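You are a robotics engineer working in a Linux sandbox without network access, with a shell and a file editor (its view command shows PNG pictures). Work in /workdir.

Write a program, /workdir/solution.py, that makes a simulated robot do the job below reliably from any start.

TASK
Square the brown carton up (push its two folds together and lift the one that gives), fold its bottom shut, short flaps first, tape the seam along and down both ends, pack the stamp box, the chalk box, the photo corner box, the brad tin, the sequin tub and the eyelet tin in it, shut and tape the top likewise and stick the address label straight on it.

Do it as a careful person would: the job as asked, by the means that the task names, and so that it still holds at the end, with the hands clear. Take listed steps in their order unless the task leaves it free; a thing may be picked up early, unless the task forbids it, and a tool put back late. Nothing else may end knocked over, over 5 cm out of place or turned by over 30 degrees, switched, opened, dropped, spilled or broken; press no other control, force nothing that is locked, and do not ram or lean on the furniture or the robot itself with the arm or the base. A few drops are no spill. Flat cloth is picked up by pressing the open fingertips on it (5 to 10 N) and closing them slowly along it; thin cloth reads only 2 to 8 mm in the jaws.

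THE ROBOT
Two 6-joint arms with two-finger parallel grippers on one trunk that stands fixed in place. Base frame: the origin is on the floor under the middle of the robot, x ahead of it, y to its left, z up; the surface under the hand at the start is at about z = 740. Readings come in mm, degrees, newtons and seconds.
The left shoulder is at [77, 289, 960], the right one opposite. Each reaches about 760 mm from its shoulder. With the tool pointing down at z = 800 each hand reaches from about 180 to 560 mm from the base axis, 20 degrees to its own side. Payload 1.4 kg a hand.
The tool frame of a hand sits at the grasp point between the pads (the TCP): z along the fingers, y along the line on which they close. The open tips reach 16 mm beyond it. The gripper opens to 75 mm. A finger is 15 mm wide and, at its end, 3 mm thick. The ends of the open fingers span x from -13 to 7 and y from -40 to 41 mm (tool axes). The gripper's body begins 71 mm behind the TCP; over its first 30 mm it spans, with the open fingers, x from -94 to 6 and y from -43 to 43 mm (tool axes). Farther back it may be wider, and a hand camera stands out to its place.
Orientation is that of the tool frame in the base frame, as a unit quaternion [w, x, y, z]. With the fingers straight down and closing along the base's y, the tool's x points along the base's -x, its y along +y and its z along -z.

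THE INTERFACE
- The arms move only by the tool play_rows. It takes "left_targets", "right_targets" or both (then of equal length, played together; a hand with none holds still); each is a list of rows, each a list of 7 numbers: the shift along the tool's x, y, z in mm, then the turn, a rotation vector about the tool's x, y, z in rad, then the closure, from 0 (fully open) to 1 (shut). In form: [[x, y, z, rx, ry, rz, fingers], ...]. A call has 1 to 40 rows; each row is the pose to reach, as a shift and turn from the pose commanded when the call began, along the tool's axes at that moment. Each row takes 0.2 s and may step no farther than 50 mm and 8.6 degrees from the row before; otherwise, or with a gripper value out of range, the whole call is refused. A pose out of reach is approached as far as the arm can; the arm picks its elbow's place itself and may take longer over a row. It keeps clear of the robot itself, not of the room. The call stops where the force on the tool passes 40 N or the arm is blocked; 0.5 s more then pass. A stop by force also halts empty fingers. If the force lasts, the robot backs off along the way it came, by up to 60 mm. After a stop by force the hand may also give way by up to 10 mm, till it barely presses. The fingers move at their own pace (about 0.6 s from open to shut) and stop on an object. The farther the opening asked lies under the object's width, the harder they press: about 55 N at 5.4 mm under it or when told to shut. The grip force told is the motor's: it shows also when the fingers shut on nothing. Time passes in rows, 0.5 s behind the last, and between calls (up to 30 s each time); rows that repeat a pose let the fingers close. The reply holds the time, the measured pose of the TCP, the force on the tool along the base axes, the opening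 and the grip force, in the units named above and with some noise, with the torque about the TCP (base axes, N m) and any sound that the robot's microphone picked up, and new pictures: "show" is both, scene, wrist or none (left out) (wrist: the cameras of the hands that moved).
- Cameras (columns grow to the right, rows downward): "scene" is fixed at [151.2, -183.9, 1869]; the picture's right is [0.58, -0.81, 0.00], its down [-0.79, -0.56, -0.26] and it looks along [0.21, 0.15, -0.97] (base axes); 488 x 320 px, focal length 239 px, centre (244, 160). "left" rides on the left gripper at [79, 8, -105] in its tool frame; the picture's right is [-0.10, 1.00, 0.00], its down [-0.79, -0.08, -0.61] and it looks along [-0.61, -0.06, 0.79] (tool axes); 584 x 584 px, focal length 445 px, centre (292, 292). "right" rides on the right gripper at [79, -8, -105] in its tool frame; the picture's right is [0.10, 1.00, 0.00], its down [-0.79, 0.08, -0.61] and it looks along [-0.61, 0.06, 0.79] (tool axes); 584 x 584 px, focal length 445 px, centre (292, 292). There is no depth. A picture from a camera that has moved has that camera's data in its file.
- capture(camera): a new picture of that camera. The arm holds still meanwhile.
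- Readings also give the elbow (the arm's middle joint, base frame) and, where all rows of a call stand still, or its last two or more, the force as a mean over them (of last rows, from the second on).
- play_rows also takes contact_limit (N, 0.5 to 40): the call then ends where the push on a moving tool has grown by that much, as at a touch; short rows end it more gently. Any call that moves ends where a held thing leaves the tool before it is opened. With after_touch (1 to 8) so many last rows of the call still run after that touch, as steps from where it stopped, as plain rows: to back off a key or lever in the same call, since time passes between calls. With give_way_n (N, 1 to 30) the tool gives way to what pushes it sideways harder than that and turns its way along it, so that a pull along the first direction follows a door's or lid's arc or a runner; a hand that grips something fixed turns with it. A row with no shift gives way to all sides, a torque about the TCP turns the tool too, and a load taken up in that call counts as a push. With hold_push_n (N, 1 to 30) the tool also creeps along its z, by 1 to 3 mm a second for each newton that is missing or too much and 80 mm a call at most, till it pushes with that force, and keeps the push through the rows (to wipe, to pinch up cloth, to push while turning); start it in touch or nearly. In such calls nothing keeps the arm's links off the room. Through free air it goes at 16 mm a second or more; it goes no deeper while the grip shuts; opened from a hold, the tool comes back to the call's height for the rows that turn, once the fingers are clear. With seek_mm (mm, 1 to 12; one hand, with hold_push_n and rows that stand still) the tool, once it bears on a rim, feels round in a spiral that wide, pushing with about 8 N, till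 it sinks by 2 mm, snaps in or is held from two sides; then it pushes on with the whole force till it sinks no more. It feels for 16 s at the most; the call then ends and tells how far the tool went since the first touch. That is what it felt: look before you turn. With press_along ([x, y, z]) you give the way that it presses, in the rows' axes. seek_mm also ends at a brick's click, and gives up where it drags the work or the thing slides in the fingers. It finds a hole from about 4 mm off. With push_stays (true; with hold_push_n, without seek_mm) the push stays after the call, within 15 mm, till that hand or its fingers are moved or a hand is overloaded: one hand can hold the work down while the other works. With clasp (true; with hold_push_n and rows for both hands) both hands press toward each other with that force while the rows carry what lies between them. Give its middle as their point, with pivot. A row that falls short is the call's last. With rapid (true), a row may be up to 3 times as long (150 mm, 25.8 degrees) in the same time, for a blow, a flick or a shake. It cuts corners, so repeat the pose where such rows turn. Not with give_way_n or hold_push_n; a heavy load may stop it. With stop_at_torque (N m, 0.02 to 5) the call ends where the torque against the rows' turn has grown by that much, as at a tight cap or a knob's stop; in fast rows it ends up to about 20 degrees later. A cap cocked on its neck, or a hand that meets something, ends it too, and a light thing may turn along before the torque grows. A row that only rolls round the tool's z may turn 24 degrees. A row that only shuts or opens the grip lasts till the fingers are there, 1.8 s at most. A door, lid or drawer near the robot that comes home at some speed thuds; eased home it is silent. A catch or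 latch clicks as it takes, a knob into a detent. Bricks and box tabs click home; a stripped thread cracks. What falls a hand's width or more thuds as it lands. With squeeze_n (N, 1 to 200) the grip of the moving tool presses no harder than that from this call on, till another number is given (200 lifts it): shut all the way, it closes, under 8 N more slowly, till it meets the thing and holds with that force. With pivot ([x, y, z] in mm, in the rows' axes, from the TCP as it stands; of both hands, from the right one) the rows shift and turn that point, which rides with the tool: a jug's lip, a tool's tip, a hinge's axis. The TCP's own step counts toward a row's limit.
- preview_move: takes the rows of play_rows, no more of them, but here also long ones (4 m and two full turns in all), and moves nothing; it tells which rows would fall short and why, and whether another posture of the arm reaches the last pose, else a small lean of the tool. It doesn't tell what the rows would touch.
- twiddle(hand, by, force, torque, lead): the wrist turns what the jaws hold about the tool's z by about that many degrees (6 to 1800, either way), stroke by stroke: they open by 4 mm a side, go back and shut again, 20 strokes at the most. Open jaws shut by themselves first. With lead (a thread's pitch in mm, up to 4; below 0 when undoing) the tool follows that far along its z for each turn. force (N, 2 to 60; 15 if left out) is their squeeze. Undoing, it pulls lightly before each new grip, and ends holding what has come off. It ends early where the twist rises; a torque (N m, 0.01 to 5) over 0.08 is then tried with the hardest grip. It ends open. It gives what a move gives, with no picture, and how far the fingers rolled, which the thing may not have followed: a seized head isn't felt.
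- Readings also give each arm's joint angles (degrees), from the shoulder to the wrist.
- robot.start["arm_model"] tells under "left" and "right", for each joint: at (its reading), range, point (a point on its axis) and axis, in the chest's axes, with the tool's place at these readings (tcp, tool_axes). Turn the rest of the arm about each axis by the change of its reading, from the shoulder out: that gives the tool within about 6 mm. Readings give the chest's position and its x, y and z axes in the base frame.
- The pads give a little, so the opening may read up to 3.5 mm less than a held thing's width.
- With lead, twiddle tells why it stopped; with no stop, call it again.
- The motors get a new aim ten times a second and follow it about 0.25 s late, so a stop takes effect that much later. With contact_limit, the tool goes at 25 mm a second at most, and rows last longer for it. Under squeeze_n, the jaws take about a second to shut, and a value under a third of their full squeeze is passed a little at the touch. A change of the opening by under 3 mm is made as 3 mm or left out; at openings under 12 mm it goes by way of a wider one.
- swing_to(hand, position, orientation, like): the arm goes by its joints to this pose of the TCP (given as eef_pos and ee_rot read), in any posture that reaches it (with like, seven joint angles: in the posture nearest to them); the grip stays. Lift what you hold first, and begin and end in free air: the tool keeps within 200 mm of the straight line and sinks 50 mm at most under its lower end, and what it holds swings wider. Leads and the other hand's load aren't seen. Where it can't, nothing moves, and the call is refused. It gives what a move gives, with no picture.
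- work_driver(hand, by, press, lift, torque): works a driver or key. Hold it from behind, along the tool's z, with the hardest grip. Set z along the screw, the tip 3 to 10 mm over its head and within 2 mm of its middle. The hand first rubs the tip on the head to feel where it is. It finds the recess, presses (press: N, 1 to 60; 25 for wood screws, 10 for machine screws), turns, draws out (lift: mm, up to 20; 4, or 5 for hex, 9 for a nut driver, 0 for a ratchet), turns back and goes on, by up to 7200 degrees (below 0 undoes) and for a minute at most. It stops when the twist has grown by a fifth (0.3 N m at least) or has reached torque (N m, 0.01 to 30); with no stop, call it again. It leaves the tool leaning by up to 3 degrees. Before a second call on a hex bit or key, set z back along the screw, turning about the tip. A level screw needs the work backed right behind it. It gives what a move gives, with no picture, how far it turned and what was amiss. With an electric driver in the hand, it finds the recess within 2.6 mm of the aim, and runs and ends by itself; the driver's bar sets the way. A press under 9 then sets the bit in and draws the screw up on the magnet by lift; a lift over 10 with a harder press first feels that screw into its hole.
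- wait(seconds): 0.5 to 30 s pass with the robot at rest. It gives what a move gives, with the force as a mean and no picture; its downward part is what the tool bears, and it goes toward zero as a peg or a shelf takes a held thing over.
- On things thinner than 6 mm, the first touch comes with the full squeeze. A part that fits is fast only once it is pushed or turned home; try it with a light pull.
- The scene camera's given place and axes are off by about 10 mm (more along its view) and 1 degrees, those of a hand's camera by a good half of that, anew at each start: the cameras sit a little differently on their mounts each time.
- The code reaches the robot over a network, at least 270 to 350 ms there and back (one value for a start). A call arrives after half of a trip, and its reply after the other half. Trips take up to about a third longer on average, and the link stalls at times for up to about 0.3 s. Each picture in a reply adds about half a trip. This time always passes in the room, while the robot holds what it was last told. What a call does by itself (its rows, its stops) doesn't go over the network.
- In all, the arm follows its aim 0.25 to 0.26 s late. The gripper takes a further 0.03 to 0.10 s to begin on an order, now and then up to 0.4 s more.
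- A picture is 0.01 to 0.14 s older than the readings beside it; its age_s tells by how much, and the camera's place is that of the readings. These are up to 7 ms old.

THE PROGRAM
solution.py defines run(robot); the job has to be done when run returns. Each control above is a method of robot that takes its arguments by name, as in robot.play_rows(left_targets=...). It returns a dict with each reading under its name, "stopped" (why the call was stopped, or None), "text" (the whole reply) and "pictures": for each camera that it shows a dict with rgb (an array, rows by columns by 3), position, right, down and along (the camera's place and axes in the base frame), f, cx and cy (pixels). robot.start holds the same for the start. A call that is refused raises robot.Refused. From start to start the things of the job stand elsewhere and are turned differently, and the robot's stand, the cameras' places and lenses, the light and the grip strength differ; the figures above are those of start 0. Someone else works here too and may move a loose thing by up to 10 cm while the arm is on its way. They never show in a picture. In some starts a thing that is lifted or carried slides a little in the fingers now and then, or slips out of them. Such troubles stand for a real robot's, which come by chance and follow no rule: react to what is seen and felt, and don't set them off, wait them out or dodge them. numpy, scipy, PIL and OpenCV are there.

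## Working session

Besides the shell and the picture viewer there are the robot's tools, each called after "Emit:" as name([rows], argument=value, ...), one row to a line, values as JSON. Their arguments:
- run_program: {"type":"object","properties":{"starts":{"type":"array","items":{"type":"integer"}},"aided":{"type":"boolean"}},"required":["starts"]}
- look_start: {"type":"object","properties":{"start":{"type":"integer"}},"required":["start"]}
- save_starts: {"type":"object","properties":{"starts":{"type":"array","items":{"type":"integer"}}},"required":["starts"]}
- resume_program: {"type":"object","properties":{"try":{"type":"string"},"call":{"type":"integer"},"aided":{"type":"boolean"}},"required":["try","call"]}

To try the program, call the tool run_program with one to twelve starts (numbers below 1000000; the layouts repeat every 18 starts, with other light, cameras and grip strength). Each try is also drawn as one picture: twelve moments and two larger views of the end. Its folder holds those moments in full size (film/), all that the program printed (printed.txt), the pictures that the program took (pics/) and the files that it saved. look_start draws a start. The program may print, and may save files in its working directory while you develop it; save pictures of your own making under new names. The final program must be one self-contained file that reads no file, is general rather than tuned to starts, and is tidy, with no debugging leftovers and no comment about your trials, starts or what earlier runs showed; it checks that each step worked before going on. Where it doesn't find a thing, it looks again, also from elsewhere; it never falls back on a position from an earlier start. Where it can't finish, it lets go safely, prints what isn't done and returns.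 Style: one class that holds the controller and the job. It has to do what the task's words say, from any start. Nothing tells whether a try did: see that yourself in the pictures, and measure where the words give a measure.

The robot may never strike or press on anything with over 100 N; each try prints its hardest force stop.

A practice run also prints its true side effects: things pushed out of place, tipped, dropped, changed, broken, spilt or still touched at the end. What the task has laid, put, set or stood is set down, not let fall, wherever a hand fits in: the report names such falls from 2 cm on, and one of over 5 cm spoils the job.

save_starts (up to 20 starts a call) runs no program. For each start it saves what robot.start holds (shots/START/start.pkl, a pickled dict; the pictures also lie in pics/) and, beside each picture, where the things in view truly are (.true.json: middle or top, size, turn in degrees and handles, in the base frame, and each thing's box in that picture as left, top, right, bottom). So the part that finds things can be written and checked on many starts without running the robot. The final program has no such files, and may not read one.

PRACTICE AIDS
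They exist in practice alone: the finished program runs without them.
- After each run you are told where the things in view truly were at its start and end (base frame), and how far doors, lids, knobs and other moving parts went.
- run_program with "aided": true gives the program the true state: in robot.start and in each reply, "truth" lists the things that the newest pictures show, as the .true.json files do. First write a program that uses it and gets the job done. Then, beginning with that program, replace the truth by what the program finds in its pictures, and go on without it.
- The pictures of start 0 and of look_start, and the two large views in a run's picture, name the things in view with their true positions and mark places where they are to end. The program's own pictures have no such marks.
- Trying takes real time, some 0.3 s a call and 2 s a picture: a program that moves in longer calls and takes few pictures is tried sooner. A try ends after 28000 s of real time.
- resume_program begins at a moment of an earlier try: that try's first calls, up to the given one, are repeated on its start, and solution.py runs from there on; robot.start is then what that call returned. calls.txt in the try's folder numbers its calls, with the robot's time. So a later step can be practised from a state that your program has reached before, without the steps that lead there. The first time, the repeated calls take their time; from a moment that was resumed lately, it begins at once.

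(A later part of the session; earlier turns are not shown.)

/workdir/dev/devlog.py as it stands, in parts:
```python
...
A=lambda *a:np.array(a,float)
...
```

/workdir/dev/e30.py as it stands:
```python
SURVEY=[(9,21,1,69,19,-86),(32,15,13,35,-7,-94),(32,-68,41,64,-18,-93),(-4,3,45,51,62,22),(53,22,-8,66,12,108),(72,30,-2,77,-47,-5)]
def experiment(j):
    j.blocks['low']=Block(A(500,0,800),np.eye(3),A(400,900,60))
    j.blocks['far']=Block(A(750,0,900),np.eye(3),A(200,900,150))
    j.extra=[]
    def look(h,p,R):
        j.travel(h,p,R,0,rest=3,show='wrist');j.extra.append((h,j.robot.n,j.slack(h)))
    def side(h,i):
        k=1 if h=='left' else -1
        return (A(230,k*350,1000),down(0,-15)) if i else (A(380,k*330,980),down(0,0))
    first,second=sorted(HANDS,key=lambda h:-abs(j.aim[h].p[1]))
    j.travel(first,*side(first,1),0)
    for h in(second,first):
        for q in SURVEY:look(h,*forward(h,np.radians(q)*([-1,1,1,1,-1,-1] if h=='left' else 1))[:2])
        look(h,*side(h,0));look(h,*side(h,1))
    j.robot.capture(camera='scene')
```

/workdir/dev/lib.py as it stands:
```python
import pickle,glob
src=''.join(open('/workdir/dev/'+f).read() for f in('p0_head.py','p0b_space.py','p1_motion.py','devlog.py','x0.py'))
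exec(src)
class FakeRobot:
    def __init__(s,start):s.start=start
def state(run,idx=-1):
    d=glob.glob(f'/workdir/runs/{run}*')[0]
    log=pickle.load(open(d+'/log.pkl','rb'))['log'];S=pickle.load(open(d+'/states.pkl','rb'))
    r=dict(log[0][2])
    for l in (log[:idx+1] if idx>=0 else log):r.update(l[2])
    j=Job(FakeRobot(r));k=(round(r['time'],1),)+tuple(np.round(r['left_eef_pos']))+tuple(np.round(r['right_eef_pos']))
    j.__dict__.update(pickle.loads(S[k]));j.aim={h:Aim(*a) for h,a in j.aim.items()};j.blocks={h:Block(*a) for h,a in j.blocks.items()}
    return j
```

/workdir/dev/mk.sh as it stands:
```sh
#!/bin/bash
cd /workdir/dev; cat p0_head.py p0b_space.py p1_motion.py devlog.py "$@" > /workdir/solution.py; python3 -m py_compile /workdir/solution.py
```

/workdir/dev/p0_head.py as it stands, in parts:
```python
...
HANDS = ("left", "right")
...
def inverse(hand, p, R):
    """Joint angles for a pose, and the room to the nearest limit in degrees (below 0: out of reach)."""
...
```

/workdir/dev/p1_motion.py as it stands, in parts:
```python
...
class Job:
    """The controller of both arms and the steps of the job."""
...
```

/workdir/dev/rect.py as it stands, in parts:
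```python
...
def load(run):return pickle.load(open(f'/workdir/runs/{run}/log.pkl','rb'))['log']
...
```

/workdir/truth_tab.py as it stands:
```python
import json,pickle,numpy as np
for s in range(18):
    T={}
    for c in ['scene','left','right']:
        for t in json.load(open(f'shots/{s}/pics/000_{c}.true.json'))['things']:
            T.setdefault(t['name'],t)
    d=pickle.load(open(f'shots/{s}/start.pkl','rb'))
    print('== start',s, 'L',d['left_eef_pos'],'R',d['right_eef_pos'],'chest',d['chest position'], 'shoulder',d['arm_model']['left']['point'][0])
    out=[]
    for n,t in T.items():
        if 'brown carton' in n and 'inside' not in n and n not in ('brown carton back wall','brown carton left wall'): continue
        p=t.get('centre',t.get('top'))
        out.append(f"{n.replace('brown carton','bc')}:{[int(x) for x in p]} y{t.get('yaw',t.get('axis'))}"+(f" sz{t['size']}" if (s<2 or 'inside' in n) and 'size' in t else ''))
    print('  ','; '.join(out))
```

```bash
cd /workdir/dev; for f in e8 e9 e11 e14 e15 e17 e25 e26 e27 e28 e29; do echo "#### $f"; cat $f.py; done
```

```text
#### e8
def park(j):
    R=down(0)
    j.go('left',A(345,305,850),R,0.2,arcs=True)
    j.go('left',A(345,305,762),speed=80);j.go('left',grip=1,rest=4)
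    j.load['left']=(4.5,A(-100,15,-5))
    j.move(left=[(A(345,305,790),),(A(330,450,790),down(90))],speed=120)
    j.load['left']=(0,A(-100,15,-5))
    j.go('left',A(330,450,762),speed=60,rest=1);j.go('left',grip=0.1,rest=3);j.go('left',A(330,450,860))
def experiment(j):
    cal10(j);park(j)
    R=down(0)
    a,b=A(425,180,752),A(425,-100,755)
    j.move(left=[(tip(a+50*Z,R),R,1)],right=[(tip(b+50*Z,R),R,1)],arcs=True)
    j.move(left=[(tip(a,R),R,1,-4*Z)],right=[(tip(b,R),R,1,-4*Z)],speed=60,show='scene');say(j,'press')
    j.move(left=[(tip(a+A(-40,10,0),R),R,1,A(-2,1,-4))],right=[(tip(b+A(0,10,0),R),R,1,A(0,1,-4))],speed=40,rest=2,show='scene');say(j,'drag')
    j.move(left=[(tip(a+A(-25,20,0),R),R,1,A(1,1,-4))],right=[(tip(b+A(-25,20,0),R),R,1,A(-2,1,-4))],speed=40,rest=2,show='scene');say(j,'drag')
    j.move(left=[(None,None,1,NO_PUSH),(j.aim['left'].p+50*Z,)],right=[(None,None,1,NO_PUSH),(j.aim['right'].p+50*Z,)],show='scene');say(j,'up')
    c=truth(j)['carton'];x=c['centre'][0];yl=c['centre'][1]+110;yh=yl-220
    RL=down(0,0,-36);RR=down(0,0,0)
    j.move(left=[(tip(A(x,yl+12,790),RL),RL,1)],right=[(tip(A(x,yh-172,790),RR),RR,1)])
    j.move(left=[(tip(A(x,yl+6,742),RL),RL,1,-2*Z)],right=[(tip(A(x,yh-170,742),RR),RR,1)],speed=60)
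    F=24
    j.move(left=[(tip(A(x,yl-5,742),RL),RL,1,A(0,-F,-3))],right=[(tip(A(x,yh-157,742),RR),RR,1,A(0,F,0))],speed=40,rest=1);say(j,str(F))
    def corner(th):
        t=np.radians(th);e=np.arctan2(160*np.sin(t),220+160*np.cos(t))
        return A(x,yh-160*np.cos(t),745+160*np.sin(t)),A(0,np.cos(e),-np.sin(e))
    def rp(th,F,tilt=0,deep=0,s=0):
        R=down(0,tilt,s);c,d=corner(th)
        return (tip(c+A(0,-3-deep*.2,-4-deep),R),R,1,F*d)
    def lp(F): return (tip(A(x,yl+2-F*.3,742),RL),RL,1,A(0,-F,-2))
    j.move(right=[rp(5,F),rp(10,20),rp(15,14)],left=[lp(F),lp(20),lp(14)],speed=25,rest=1,show='scene');say(j,'15')
    if TH(j)<8:return
    j.move(right=[rp(22,10),rp(30,7),rp(45,5,10,4),rp(60,4,20,8),rp(75,4,25,8),rp(90,4,30,8)],left=[lp(10),lp(7),lp(4)],speed=50,rest=1,show='scene');say(j,'90')
    j.move(right=[rp(t,0,t/3,8) for t in(75,60,45,30,22)],left=[lp(1)],speed=80,rest=1,show='scene');say(j,'rest')
    def nest(th,F,out=0,dn=0):
        c,d=corner(th);R=down(0,0,np.clip(90-th/2,30,62))
        depth=min(20/np.tan(np.radians(th/2))-4/np.sin(np.radians(th/2)),35)
        return (tip(c+(depth-out)*R[:,2],R),R,1-40/75,F*d-dn*Z)
    j.move(right=[(j.aim['right'].p-30*Y,),nest(33,0,60)],speed=100,show='both');say(j,'before nest')
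    j.move(right=[nest(33,0),nest(45,2),nest(60,3),nest(75,4),nest(90,4),nest(98,4,0,3)],left=[lp(2),lp(3)],speed=50,show='both');say(j,'98')
    j.move(left=[(tip(A(x,yl+20,752),RL),RL,1,NO_PUSH),(tip(A(x,yl+160,850),RL),RL)],speed=100,show='scene');say(j,'left away')
    for th in(115,130,142):
        j.move(right=[nest(th,3,0,3)],speed=50,show='scene');say(j,str(th))
    j.move(right=[nest(t,0) for t in(130,115,100,85)]+[nest(75,0,40)],speed=50,show='both');say(j,'released')
#### e9
def lean(side,tilt=0): return turn(X,side)@down(0,tilt)
def experiment(j):
    c=truth(j)['carton'];x=c['centre'][0];yl=c['centre'][1]+110;yh=yl-220
    sk=-np.radians(c['yaw']+90)
    xl=x+110*sk;xr=x-270*sk
    G=60;S=17;fp=A(0,-G/2,16);j.contact['right']=fp
    def lp(F,s=-45,dy=0,z=742,dn=2): R=lean(s);return (tip(A(xl,yl+2-F*.3+dy,z),R),R,1,A(0,-F,-dn))
    def rp(th,F,dn=0,out=0,up=0):
        R=lean(S,min(25,th/3.));t=np.radians(th);e=np.arctan2(160*np.sin(t),220+160*np.cos(t))
        top=745+160*np.sin(t)+4;z=max(top-G*np.sin(np.radians(S))-1+3*np.sin(np.radians(min(25,th/3))),742)
        y=yh-160*np.cos(t)-max(4*np.sin(t),(4+(top-4-z)*-np.cos(t))/max(np.sin(t),.3) if th>76 else 0)
        return (A(xl+(xr-xl)*max(0,1-th/45),y-out+.2*F,z+up)-R@fp,R,1-G/75,F*A(0,np.cos(e),-np.sin(e))-dn*Z)
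    j.move(left=[lp(0,dy=10,z=790,dn=0)],right=[rp(2,0,0,12,50)])
    j.move(left=[lp(0,dy=4)],right=[rp(2,0,0,10)],speed=60)
    F=20
    j.move(left=[lp(F)],right=[rp(2,F)],speed=40,rest=1);say(j,str(F))
    j.move(right=[rp(8,F),rp(13,18),rp(18,12)],left=[lp(F),lp(18),lp(12)],speed=25,rest=1,show='scene');say(j,'18')
    if TH(j)<8:return
    j.move(right=[rp(24,9),rp(30,6),rp(45,4),rp(60,3),rp(75,3),rp(90,3,2)],left=[lp(9),lp(6),lp(4),lp(3)],speed=60,rest=1,show='scene');say(j,'90')
    j.move(left=[lp(2,-35,0,762,0)],speed=40)
    yl-=120;yh-=120
    j.move(left=[lp(4,-35,0,762,0)],right=[rp(90,3,0)],speed=60,show='scene');say(j,'slid')
    j.move(right=[rp(98,3,7)],speed=40)
    j.move(left=[lp(0,-35,40,770,0),lp(0,-35,170,860,0)],speed=100,show='scene');say(j,'left away')
    for th in(115,132,145):
        j.move(right=[rp(th-8,2,6),rp(th,1,6)],speed=50,show='scene');say(j,str(th))
    j.move(right=[rp(130,0,3),rp(115,0,1),rp(100,0),rp(85,0),rp(85,0,0,20,20)],speed=50,show='scene');say(j,'released')
#### e11
def experiment(j):
    world10(j)
    flip(j,A(421,12,825),1,A(395,10,872),0,84,131,(-25,3))
    print(boxpose(j))
#### e14
def experiment(j):
    c=A(392,8,920)
    for h,a in short_aims(c,0,0,off=18).items():j.travel(h,*a[:3])
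    S=lambda a,**k:short_aims(c,0,a,**k)
    last=0
    for al,hold in((95,1),(120,1),(140,1),(140,50),(152,1)):
        way(j,*[S(a) for a in np.linspace(last,al,7)],speed=80,rest=hold,show='scene');f=flaps(j);say(j,str(al))
        last=al-75
        way(j,*[S(a) for a in np.linspace(al,last,5)],speed=80,show='scene');print('   rest',flaps(j))
#### e15
def hold(j,s):
    while s>0:j.note(j.robot.wait(seconds=min(30,s)));s-=30
def experiment(j):
    c=A(394,10,920);yaw=1
    S=lambda a,**k:short_aims(c,yaw,a,**k)
    for al,t in((152,20),(152,40)):
        way(j,*[S(a) for a in np.linspace(80,al,7)],speed=80,rest=2,show='scene');say(j,str(al));hold(j,t)
        way(j,*[S(a) for a in np.linspace(al,75,5)],speed=80,show='scene');print('   rest',flaps(j))
    c=A(394,10,924)
    j.move(**{h:[(j.aim[h].p+A(0,s*40,90),)] for h,s in(('left',1),('right',-1))},speed=100)
    j.blocks['box']=Block(A(394,10,872),turn(Z,yaw),A(86,114,132))
    for h,a in long_aims(c,yaw,0,off=28).items():j.travel(h,*a[:3])
    S=lambda a,**k:long_aims(c,yaw,a,**k)
    way(j,S(0,off=5),speed=60,show='scene');say(j,'0')
    way(j,S(15),S(30),speed=60,show='scene');say(j,'30')
    if flaps(j).get('f',20)<10:return
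    last=30
    for al,t in((92,0),(92,30),(92,120)):
        way(j,*[S(a) for a in np.linspace(last,al,7)],S(al,F=1.5),speed=80,rest=2,show='scene');say(j,str(al));hold(j,t)
        last=25
        way(j,*[S(a) for a in np.linspace(al,last,5)],speed=80,rest=3,show='scene');print('   rest',flaps(j))
#### e17
def experiment(j):
    cal10(j);world10(j);park(j)
    j.blocks['gun']=Block(A(313,552,770),np.eye(3),A(65,155,30))
    take_gun(j,A(332,459,769),91)
    b=90;s=turn(Z,b)@X;p0=A(610,280,752)
    j.travel('left',*gun_aim(j,p0+40*Z,b,-100)[:3],speed=150)
    j.travel('right',*look_pose('right',p0+60*s,480,70,16),0,show='both');gsay(j,'above')
    j.move(left=[gun_aim(j,p0+5*Z,b,-100)],speed=40,rest=2,show='scene');gsay(j,'near')
    j.move(left=[gun_aim(j,p0,b,-100,-5*Z)],speed=40,rest=2,show='scene');gsay(j,'press');j.note(j.robot.capture(camera='right'))
    for d in(30,60,120):
        j.move(left=[gun_aim(j,p0+d*s,b,-100,-5*Z)],speed=40,rest=2,show='scene');gsay(j,str(d))
    j.note(j.robot.capture(camera='right'))
    for psi in(-70,-50,-40,-30,-20):
        j.move(left=[gun_aim(j,p0+120*s+max(0,psi+42)*.5*Z,b,psi,-2*Z)],speed=60,rest=2,show='scene');gsay(j,str(psi))
    j.note(j.robot.capture(camera='right'))
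    j.move(left=[gun_aim(j,p0+140*s+14*Z,b,-20)],speed=40,rest=2,show='scene');gsay(j,'pull');j.note(j.robot.capture(camera='right'))
    j.move(left=[gun_aim(j,p0+140*s+50*Z,b,-30)],speed=40,rest=2,show='scene');gsay(j,'lift');j.note(j.robot.capture(camera='right'))
#### e25
def experiment(j):
    j.note(j.robot.capture(camera='scene'));c,b=boxat(j);c[2]=924;b=wrap(b);print(c,b)
    j.blocks['box']=Block(A(c[0],c[1],873),turn(Z,b),A(114,86,132))
    crease(j,'right',c,b,-1,-95,55,45)

    c,b=boxat(j);c[2]=924;b=wrap(b)
    crease(j,'right',c,b,1,-95,55,45)
    c,b=boxat(j);c[2]=924;b=wrap(b)
    fold_long(j,c,b)
    j.blocks['box']=Block(A(c[0],c[1],858),turn(Z,b),A(114,86,117))
    j.blocks['gun']=Block(A(313,552,770),np.eye(3),A(65,155,30))
    j.travel('right',A(400,-220,1000),down(60,50),0)
    take_gun(j,A(332,459,769),91)
#### e26
def experiment(j):
    j.note(j.robot.capture(camera='scene'));c,b=boxat(j);c[2]=926;b=wrap(b);print(c,b)
    s,n,G,rep=taping(j,c,b)
    j.travel('left',*G(-160,-60,-66)[:3],show='scene');regrasp_truth(j)
    R=down(b+45,55);H=lambda dz,F,g=0:(tip(c+78*s+dz*Z,R),R,g,-F*Z)
    j.contact['right']=FINGERTIP
    j.travel('right',*H(75,0)[:3])
    j.move(right=[H(40,2),H(20,7),H(10,9),H(4,11,0.5)],speed=60,rest=4,show='scene');rep('holder')
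    j.move(left=[G(-143,-60,-66),G(-130,-60,-66),G(-126,-60,-66,6.5)],speed=40,rest=3,show='scene');rep('wall')
    c=c+s*((roller_at(j)-c)@s+126);s,n,G,rep=taping(j,c,b)
    j.move(left=[G(-126,-35,-67,6,1),G(-126,-12,-68,5,1.5),G(-126,4,-70,4,1)],speed=30,rest=2,show='scene');rep('up')
    for dz in(10,16,22):
        if (roller_at(j)-c)@s>-112:break
        j.move(left=[G(-126,dz,-70,4)],speed=30,rest=2,show='scene');rep('up')
    j.move(left=[G(-100,12,-74,2,-3),G(-90,12,-78,2,-8),G(-70,12,-85,2,-8)],speed=30,rest=2,show='scene');rep('top')
    p=j.aim['right'].p
    j.move(right=[(p,None,None,-5*Z),(p+6*Z,None,None,NO_PUSH),(p+40*Z,)],speed=60,rest=2,show='scene');rep('holder off')
    j.travel('right',*look_pose('right',c+10*s,300,80,30),0,show='both')
    for s1,psi in((-20,-105),(40,-125),(85,-145)):
        j.move(left=[G(s1,12,psi,2,-8)],speed=40,rest=2,show='scene');rep('top')
    j.note(j.robot.capture(camera='right'))
#### e27
def experiment(j):
    j.note(j.robot.capture(camera='scene'));c,b=boxat(j);c[2]=926;b=wrap(b);print(c,b)
    s,n,G,rep=taping(j,c,b);rep('start')
    j.move(left=[G(124,-50,-152,-6,-1.5)],speed=30,rest=2,show='scene');rep('down')
    for psi,dz in((-140,-50),(-130,-48),(-120,-46),(-110,-44),(-100,-40),(-100,-50)):
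        j.move(left=[G(124+max(0,psi+132)*.45,dz,psi,-5,0)],speed=30,rest=2,show='scene');rep(f'cut{psi}')
        if 'snap' in j.reading['text']:break
    j.go('right',j.aim['right'].p-30*s,push=NO_PUSH)
    j.go('left',j.aim['left'].p+30*s,push=NO_PUSH,show='scene');rep('away')
#### e28
def experiment(j):
    j.note(j.robot.capture(camera='scene'));c,b=boxat(j);c[2]=926;b=wrap(b);print(c,b)
    s,n,G,rep=taping(j,c,b)
    j.blocks['box']=Block(A(c[0],c[1],833),turn(Z,b),A(114,86,93))
    j.travel('right',A(330,-250,950),down(0,20))
    put_gun(j,A(332,459,769),91)
    best=None
    for az in range(-100,-20,10):
        for el in(20,30,40,50):
            for d in(200,250,300):
                p,R=look_pose('left',c+114*s-40*Z,d,az,el);sc=min(j.clearance('left',p,R),30)-0.5*(-az<0)*0+30*(turn(Z,az)@X)@-s*np.cos(np.radians(el))
                if best is None or sc>best[0]:best=(sc,p,R,az,el,d)
    print(best[0],best[3:])
    j.travel('left',*best[1:3],0,show='both');say(j)
#### e29
def experiment(j):
    c,b=A(397,91,833.5),31
    flip2(j,c,b,A(400,20,855),0,92.5,114,(0,30),86)
    T=truth(j);t=T['carton'];print(t)
    flip2(j,A(400,20,855),0,A(400,20,833.5),0,114,92.5,(30,0),86)
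    j.travel('left',A(300,330,1000),down(0,20),0,show='scene');say(j)
```

```bash
cd /workdir/dev; cat >> lib.py <<'EOF'
class Dry:
    "kinematic stand-in for the robot"
    Refused=RuntimeError
    def __init__(s,start):
        s.start=start;s.r={k:v for k,v in start.items() if k not in('pictures','arm_model')};s.n=0;s.cmd={}
        for h in HANDS:
            w,x,y,z=start[h+'_ee_rot'];s.cmd[h]=(A(*start[h+'_eef_pos']),Rotation.from_quat([x,y,z,w]).as_matrix())
    def play_rows(s,**k):
        s.n+=1
        for h in HANDS:
            if h+'_targets' in k:
                r=np.array(k[h+'_targets'][-1]);p,R=s.cmd[h];p,R=p+R@r[:3],R@Rotation.from_rotvec(r[3:6]).as_matrix();s.cmd[h]=(p,R)
                x,y,z,w=Rotation.from_matrix(R).as_quat();q=np.degrees(inverse(h,p,R)[0])*([-1,1,1,1,1,-1] if h=='left' else [1,1,1,1,-1,1])+[0,0,90,0,90,0]
                s.r.update({h+'_eef_pos':list(p),h+'_ee_rot':[w,x,y,z],h+'_joint angles':list(np.insert(q,2,0)),h+'_width':75*(1-r[6])})
                n=len(k[h+'_targets'])
        s.r['time']+=n*.2+.8
        return dict(s.r,stopped=None,text='',pictures={})
    def capture(s,**k):s.n+=1;return dict(s.r,stopped=None,text='',pictures={})
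    def wait(s,seconds):s.r['time']+=seconds;return s.capture()
def dry(n):return Job(Dry(pickle.load(open(f'/workdir/shots/{n}/start.pkl','rb'))))
EOF
sed -i 's/(A(230,k\*350,1000),down(0,-15))/(A(250,k*360,965),down(0,-8))/' e30.py
cat > t2.py <<'EOF'
exec(open('lib.py').read());exec(open('e30.py').read())
import time
for n in range(18):
    j=dry(n);t=time.time()
    try:experiment(j);print(n,'ok',j.robot.n,round(j.reading['time']),round(time.time()-t,1))
    except Trouble as e:print(n,e,j.robot.n)
EOF
python3 t2.py; cd ..; python3 truth_tab.py | head -40
```

```text
0 ok 18 75 0.3
1 ok 18 75 0.3
2 ok 18 75 0.3
3 ok 18 75 0.3
4 ok 18 75 0.3
5 ok 18 75 0.3
6 ok 18 75 0.3
7 ok 18 75 0.3
8 ok 18 74 0.3
9 ok 18 75 0.3
10 ok 18 75 0.3
11 ok 18 75 0.3
12 ok 18 75 0.3
13 ok 18 75 0.3
14 ok 18 75 0.3
15 ok 18 75 0.3
16 ok 18 75 0.3
17 ok 18 75 0.3
== start 0 L [315.3, 107.9, 982.9] R [305.4, -134.4, 954.1] chest [-0.1, -0.0, 960.0] shoulder [60.0, 300.0, -40.9]
   stamp box:[253, -226, 755] y-111.0 sz[78.0, 46.0, 30.0]; bc inside:[291, 99, 825] y-78.0 sz[208.0, 148.0]; chalk box:[398, -221, 751] y-35.0 sz[72.0, 50.0, 22.0]; photo corner box:[530, -193, 758] y-120.0 sz[62.0, 40.0, 34.0]; brad tin:[317, -395, 752] y94.0 sz[52.0, 52.0, 24.0]; sequin tub:[615, -235, 759] y104.0 sz[44.0, 44.0, 38.0]; eyelet tin:[593, 504, 755] y-25.0 sz[48.0, 48.0, 30.0]; address label:[485, -379, 815] y-60.0 sz[76.0, 114.0, 0.0]; bc back wall:[369, -47, 753] y[-0.98, -0.21, 0.0]; bc left wall:[329, 138, 750] y[-0.98, -0.21, 0.0]
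== start 1 L [273.4, 25.6, 956.1] R [338.8, -302.3, 953.3] chest [0.1, -0.0, 960.0] shoulder [60.0, 300.0, -40.9]
   stamp box:[219, -313, 755] y95.0 sz[78.0, 46.0, 30.0]; bc inside:[280, 70, 825] y-90.0 sz[208.0, 148.0]; chalk box:[358, -280, 751] y-110.0 sz[72.0, 50.0, 22.0]; photo corner box:[498, -302, 757] y98.0 sz[62.0, 40.0, 34.0]; brad tin:[348, -384, 752] y-78.0 sz[52.0, 52.0, 24.0]; sequin tub:[362, -471, 759] y23.0 sz[44.0, 44.0, 38.0]; eyelet tin:[542, 438, 755] y54.0 sz[48.0, 48.0, 30.0]; address label:[445, -408, 815] y-90.0 sz[76.0, 114.0, 0.0]; bc left wall:[325, 100, 750] y[-1.0, 0.0, 0.0]; bc back wall:[325, -90, 753] y[-1.0, 0.0, 0.0]; label feeder:[471, -408, 777] y-90.0 sz[120.0, 118.0, 75.0]
== start 2 L [274.9, 27.0, 955.8] R [306.9, -247.9, 1023.0] chest [-0.0, 0.1, 960.0] shoulder [60.0, 300.0, -40.9]
   bc inside:[269, 35, 825] y-100.0 sz[208.0, 148.0]; chalk box:[492, -150, 752] y15.0; photo corner box:[266, -284, 757] y-134.0; brad tin:[214, -496, 752] y18.0; sequin tub:[471, -332, 759] y52.0; eyelet tin:[498, 423, 755] y-52.0; address label:[412, -466, 815] y-69.0; bc left wall:[318, 57, 750] y[-0.98, 0.18, 0.0]; bc back wall:[284, -130, 753] y[-0.98, 0.18, 0.0]
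== start 3 L [272.0, 37.6, 983.3] R [344.4, -257.8, 954.0] chest [0.0, 0.1, 960.0] shoulder [60.0, 300.0, -40.9]
   stamp box:[389, -346, 755] y-177.0; bc inside:[250, 106, 825] y-80.0 sz[208.0, 148.0]; chalk box:[588, -211, 751] y-75.0; photo corner box:[292, -281, 757] y-161.0; brad tin:[242, -440, 752] y110.0; sequin tub:[332, -457, 759] y123.0; eyelet tin:[638, 382, 755] y112.0; address label:[489, -401, 815] y-88.0; bc back wall:[321, -44, 753] y[-0.99, -0.17, 0.0]; bc left wall:[289, 144, 750] y[-0.99, -0.17, 0.0]
== start 4 L [310.5, 126.4, 996.0] R [312.3, -115.5, 954.9] chest [0.2, -0.0, 960.0] shoulder [60.0, 300.0, -40.9]
   stamp box:[368, -372, 755] y-114.0; bc inside:[386, 121, 825] y-91.0 sz[208.0, 148.0]; chalk box:[536, -197, 751] y-91.0; photo corner box:[649, 14, 758] y-108.0; brad tin:[497, -379, 752] y-57.0; sequin tub:[464, -174, 759] y63.0; eyelet tin:[569, 547, 755] y162.0; address label:[600, -330, 815] y-92.0; bc back wall:[427, -40, 753] y[-1.0, 0.03, 0.0]; bc left wall:[431, 150, 750] y[-1.0, 0.03, 0.0]
== start 5 L [289.2, 413.5, 951.5] R [222.3, -502.5, 951.1] chest [0.0, -0.1, 959.9] shoulder [60.0, 300.0, -40.9]
   stamp box:[375, -326, 755] y76.0; bc inside:[342, 30, 825] y-101.0 sz[208.0, 148.0]; chalk box:[336, -433, 751] y-77.0; photo corner box:[589, 1, 758] y-76.0; brad tin:[458, -380, 752] y-150.0; sequin tub:[598, -255, 760] y132.0; eyelet tin:[671, 257, 755] y134.0; address label:[618, -450, 815] y-94.0; red tape gun:[421, 232, 769] y1.0; bc left wall:[391, 51, 750] y[-0.98, 0.19, 0.0]; bc back wall:[355, -135, 753] y[-0.98, 0.19, 0.0]
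== start 6 L [258.5, 92.6, 994.9] R [321.5, -233.0, 980.6] chest [-0.1, 0.1, 960.0] shoulder [60.0, 300.0, -40.9]
   stamp box:[370, -229, 755] y179.0; bc inside:[366, 109, 825] y-80.0 sz[208.0, 148.0]; chalk box:[332, -416, 751] y-32.0; photo corner box:[531, -206, 758] y-72.0; brad tin:[527, -468, 752] y127.0; sequin tub:[438, -360, 759] y22.0; eyelet tin:[667, 333, 755] y-106.0; address label:[597, -345, 815] y-79.0; bc left wall:[405, 146, 750] y[-0.98, -0.17, 0.0]; bc back wall:[438, -41, 753] y[-0.98, -0.17, 0.0]
== start 7 L [306.4, 129.0, 1001.8] R [312.9, -112.7, 955.1] chest [-0.1, 0.1, 960.0] shoulder [60.0, 300.0, -40.9]
   stamp box:[370, -193, 755] y-103.0; bc inside:[424, 126, 825] y-74.0 sz[208.0, 148.0]; chalk box:[536, -210, 751] y43.0; photo corner box:[683, -207, 757] y166.0; brad tin:[350, -332, 752] y-103.0; sequin tub:[492, -299, 759] y-82.0; eyelet tin:[712, 353, 755] y77.0; address label:[647, -326, 815] y-109.0; bc left wall:[458, 168, 750] y[-0.96, -0.28, 0.0]; bc back wall:[512, -15, 753] y[-0.96, -0.28, 0.0]
== start 8 L [309.4, 117.5, 954.4] R [322.4, -232.4, 1003.8] chest [-0.1, -0.1, 959.8] shoulder [60.0, 300.0, -40.9]
   stamp box:[333, -220, 755] y-19.0; bc inside:[457, 100, 825] y-106.0 sz[208.0, 148.0]; chalk box:[406, -310, 751] y7.0; photo corner box:[498, -488, 757] y-173.0; brad tin:[406, -416, 752] y-1.0; sequin tub:[533, -311, 759] y54.0; eyelet tin:[691, 493, 755] y92.0; address label:[709, -276, 815] y-106.0; bc left wall:[508, 116, 750] y[-0.96, 0.28, 0.0]; bc back wall:[454, -66, 753] y[-0.96, 0.28, 0.0]
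== start 9 L [268.7, 37.7, 955.3] R [320.3, -234.9, 993.4] chest [-0.2, 0.1, 960.1] shoulder [60.0, 300.0, -40.9]
   stamp box:[277, -289, 755] y-93.0; bc inside:[310, 31, 825] y-52.0 sz[208.0, 148.0]; chalk box:[353, -326, 751] y-87.0; photo corner box:[440, -252, 758] y46.0; brad tin:[441, -333, 752] y94.0; sequin tub:[425, -429, 759] y6.0; eyelet tin:[541, 438, 755] y102.0; address label:[553, -318, 815] y-107.0; bc left wall:[327, 82, 750] y[-0.79, -0.62, 0.0]; bc back wall:[444, -67, 753] y[-0.79, -0.62, 0.0]
== start 10 L [312.5, 124.8, 953.7] R [299.2, -144.1, 1004.1] chest [0.2, 0.1, 960.1] shoulder [60.0, 300.0, -40.9]
   stamp box:[292, -210, 756] y-115.0; bc inside:[380, 120, 825] y-90.0 sz[208.0, 148.0]; chalk box:[455, -221, 752] y52.0; photo corner box:[447, -447, 757] y-46.0; brad tin:[598, -246, 752] y-57.0; sequin tub:[318, -399, 759] y-71.0; eyelet tin:[584, 459, 755] y-74.0; address label:[545, -358, 815] y-90.0; bc left wall:[425, 150, 750] y[-1.0, 0.0, 0.0]; bc back wall:[425, -40, 753] y[-1.0, 0.0, 0.0]
== start 11 L [275.8, 17.7, 981.6] R [285.9, -274.6, 1023.0] chest [-0.1, 0.1, 959.8] shoulder [60.0, 300.0, -40.9]
   stamp box:[255, -267, 756] y-34.0; bc inside:[401, 47, 825] y-90.0 sz[208.0, 148.0]; chalk box:[400, -475, 751] y-94.0; photo corner box:[284, -368, 757] y-89.0; brad tin:[267, -501, 752] y26.0; sequin tub:[385, -295, 759] y-32.0; eyelet tin:[542, 408, 755] y28.0; address label:[486, -343, 815] y-85.0; bc left wall:[445, 77, 750] y[-1.0, 0.0, 0.0]; bc back wall:[446, -113, 753] y[-1.0, 0.0, 0.0]
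== start 12 L [314.0, 114.3, 954.4] R [307.6, -122.0, 977.1] chest [0.0, -0.0, 960.1] shoulder [60.0, 300.0, -40.9]
   stamp box:[353, -275, 755] y127.0; bc inside:[491, 105, 825] y-117.0 sz[208.0, 148.0]; chalk box:[351, -366, 751] y-7.0; photo corner box:[447, -244, 757] y-142.0; brad tin:[480, -356, 752] y-13.0; sequin tub:[553, -240, 759] y161.0; eyelet tin:[670, 567, 755] y40.0; address label:[653, -304, 815] y-78.0; bc back wall:[460, -58, 753] y[-0.89, 0.45, 0.0]; bc left wall:[545, 112, 750] y[-0.89, 0.45, 0.0]
== start 13 L [352.3, 180.3, 954.3] R [250.6, -102.4, 1012.1] chest [0.2, 0.2, 960.1] shoulder [60.0, 300.0, -40.9]
   stamp box:[331, -165, 756] y-69.0; bc inside:[380, 170, 825] y-90.0 sz[208.0, 148.0]; chalk box:[490, -179, 751] y-44.0; photo corner box:[358, -383, 757] y-137.0; brad tin:[370, -288, 752] y91.0; sequin tub:[595, -206, 759] y71.0; eyelet tin:[623, 488, 755] y-158.0; address label:[545, -308, 815] y-90.0; bc left wall:[425, 200, 750] y[-1.0, 0.0, 0.0]; bc back wall:[425, 10, 753] y[-1.0, 0.0, 0.0]
== start 14 L [307.3, 139.6, 954.1] R [290.1, -164.4, 1022.7] chest [0.0, 0.1, 960.0] shoulder [60.0, 300.0, -40.9]
   stamp box:[444, -289, 755] y-103.0; bc inside:[446, 130, 825] y-101.0 sz[208.0, 148.0]; chalk box:[474, -189, 752] y-35.0; photo corner box:[580, -195, 758] y-158.0; sequin tub:[525, -338, 759] y179.0; eyelet tin:[693, 461, 755] y10.0; address label:[610, -375, 815] y-91.0; bc left wall:[496, 151, 750] y[-0.98, 0.19, 0.0]; bc back wall:[460, -36, 753] y[-0.98, 0.19, 0.0]
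== start 15 L [274.1, 30.1, 956.1] R [295.1, -264.1, 953.1] chest [0.0, 0.2, 960.1] shoulder [60.0, 300.0, -40.9]
   stamp box:[415, -396, 755] y-94.0; bc inside:[429, 29, 825] y-79.0 sz[208.0, 148.0]; chalk box:[637, -282, 751] y91.0; photo corner box:[495, -282, 757] y-118.0; brad tin:[481, -530, 752] y-146.0; sequin tub:[560, -465, 759] y-102.0; eyelet tin:[629, 436, 755] y-117.0; address label:[685, -430, 815] y-74.0; bc left wall:[467, 67, 750] y[-0.98, -0.19, 0.0]; bc back wall:[502, -120, 753] y[-0.98, -0.19, 0.0]
== start 16 L [267.9, 61.9, 954.7] R [230.9, -489.5, 951.9] chest [0.1, 0.0, 960.0] shoulder [60.0, 300.0, -40.9]
   stamp box:[303, -273, 755] y-13.0; bc inside:[398, 67, 825] y-98.0 sz[208.0, 148.0]; chalk box:[409, -263, 752] y91.0; photo corner box:[631, -279, 757] y-57.0; brad tin:[383, -420, 752] y-87.0; sequin tub:[600, -182, 760] y-162.0; eyelet tin:[598, 393, 755] y-142.0; address label:[504, -451, 815] y-124.0; bc left wall:[447, 90, 750] y[-0.99, 0.15, 0.0]; bc back wall:[419, -98, 753] y[-0.99, 0.15, 0.0]
== start 17 L [265.7, 52.2, 956.3] R [313.0, -245.0, 1008.9] chest [-0.1, -0.0, 960.0] shoulder [60.0, 300.0, -40.9]
   stamp box:[215, -266, 755] y18.0; bc inside:[280, 70, 825] y-90.0 sz[208.0, 148.0]; chalk box:[278, -507, 751] y-77.0; photo corner box:[487, 21, 758] y83.0; brad tin:[326, -375, 752] y-107.0; sequin tub:[413, -235, 760] y-68.0; eyelet tin:[517, 445, 755] y-70.0; address label:[445, -408, 815] y-90.0; bc left wall:[325, 100, 750] y[-1.0, 0.0, 0.0]; bc back wall:[325, -90, 753] y[-1.0, 0.0, 0.0]
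```

```bash
cd /workdir/dev; ./mk.sh x0.py e30.py && echo built
```

```text
built
```

Emit:
run_program(starts=[0], aided=true)

```text
start 0: the program ran to its end; ended at 80 s after 18 calls; force stops 0; side effects: none; picture: runs/079_start0/film.png
truly, at the start (base frame, mm): stamp box middle [253.0, -226.0, 755.0], turned -111.0 degrees; brown carton inside top [291.0, 99.0, 825.0], turned -78.0 degrees; chalk box middle [398.0, -221.0, 751.0], turned -35.0 degrees; photo corner box middle [530.0, -193.0, 758.0], turned -120.0 degrees; brad tin middle [317.0, -395.0, 752.0], turned 94.0 degrees; sequin tub middle [615.0, -235.0, 759.0], turned 104.0 degrees; eyelet tin middle [593.0, 504.0, 755.0], turned -25.0 degrees; address label middle [485.0, -379.0, 815.0], turned -60.0 degrees; brown carton back bottom flap middle [280.0, -67.0, 753.0], turned to 0.0 degrees (shut 90.0, open 0.0); brown carton back wall middle [369.0, -47.0, 753.0], turned to 178.0 degrees (shut 90.0, open 0.0); brown carton left wall middle [329.0, 138.0, 750.0], turned to 2.0 degrees (shut 90.0, open 0.0); brown carton left bottom flap middle [243.0, 119.0, 750.0], turned to 0.0 degrees (shut 90.0, open 0.0); brown carton front bottom flap middle [246.0, 89.0, 743.0], turned to 0.0 degrees (shut 90.0, open 0.0); brown carton left top flap middle [414.0, 157.0, 750.0], turned to 0.0 degrees (shut 90.0, open 0.0); brown carton front top flap middle [424.0, 128.0, 743.0], turned to 0.0 degrees (shut 90.0, open 0.0); brown carton back top flap middle [458.0, -28.0, 753.0], turned to 0.0 degrees (shut 90.0, open 0.0)
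truly, at the end (base frame, mm): brown carton middle [335.0, 109.0, 743.0], turned -78.0 degrees; stamp box middle [253.0, -226.0, 755.0], turned -111.0 degrees; brown carton inside top [291.0, 99.0, 825.0], turned -78.0 degrees; chalk box middle [398.0, -221.0, 751.0], turned -35.0 degrees; photo corner box middle [530.0, -193.0, 758.0], turned -120.0 degrees; brad tin middle [317.0, -395.0, 752.0], turned 94.0 degrees; sequin tub middle [615.0, -235.0, 759.0], turned 104.0 degrees; eyelet tin middle [593.0, 504.0, 755.0], turned -25.0 degrees; address label middle [485.0, -379.0, 815.0], turned -60.0 degrees; red tape gun middle [394.0, 331.0, 769.0], turned 1.0 degrees; brown carton left wall middle [329.0, 138.0, 750.0], turned to 2.0 degrees (shut 90.0, open 0.0); label feeder middle [507.0, -366.0, 777.0], turned -60.0 degrees; brown carton left bottom flap middle [243.0, 119.0, 750.0], turned to 0.0 degrees (shut 90.0, open 0.0); brown carton left top flap middle [414.0, 157.0, 750.0], turned to 0.0 degrees (shut 90.0, open 0.0); brown carton right bottom flap middle [290.0, -96.0, 746.0], turned to -0.0 degrees (shut 90.0, open 0.0); brown carton front bottom flap middle [246.0, 89.0, 743.0], turned to 0.0 degrees (shut 90.0, open 0.0)
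truly, parts that move: brown carton back bottom flap turns from 90 (shut) to 0 (open) degrees: 0 at the start, 0 to 0 on the way, 0 at the end; brown carton back wall turns from 90 (shut) to 0 (open) degrees: 178 at the start, 178 to 178 on the way, 178 at the end; brown carton left wall turns from 90 (shut) to 0 (open) degrees: 2 at the start, 2 to 2 on the way, 2 at the end; brown carton left bottom flap turns from 90 (shut) to 0 (open) degrees: 0 at the start, 0 to 0 on the way, 0 at the end; brown carton front bottom flap turns from 90 (shut) to 0 (open) degrees: 0 at the start, 0 to 0 on the way, 0 at the end; brown carton left top flap turns from 90 (shut) to 0 (open) degrees: 0 at the start, 0 to 0 on the way, 0 at the end; brown carton front top flap turns from 90 (shut) to 0 (open) degrees: 0 at the start, 0 to 0 on the way, 0 at the end; brown carton back top flap turns from 90 (shut) to 0 (open) degrees: 0 at the start, 0 to 0 on the way, 0 at the end
```

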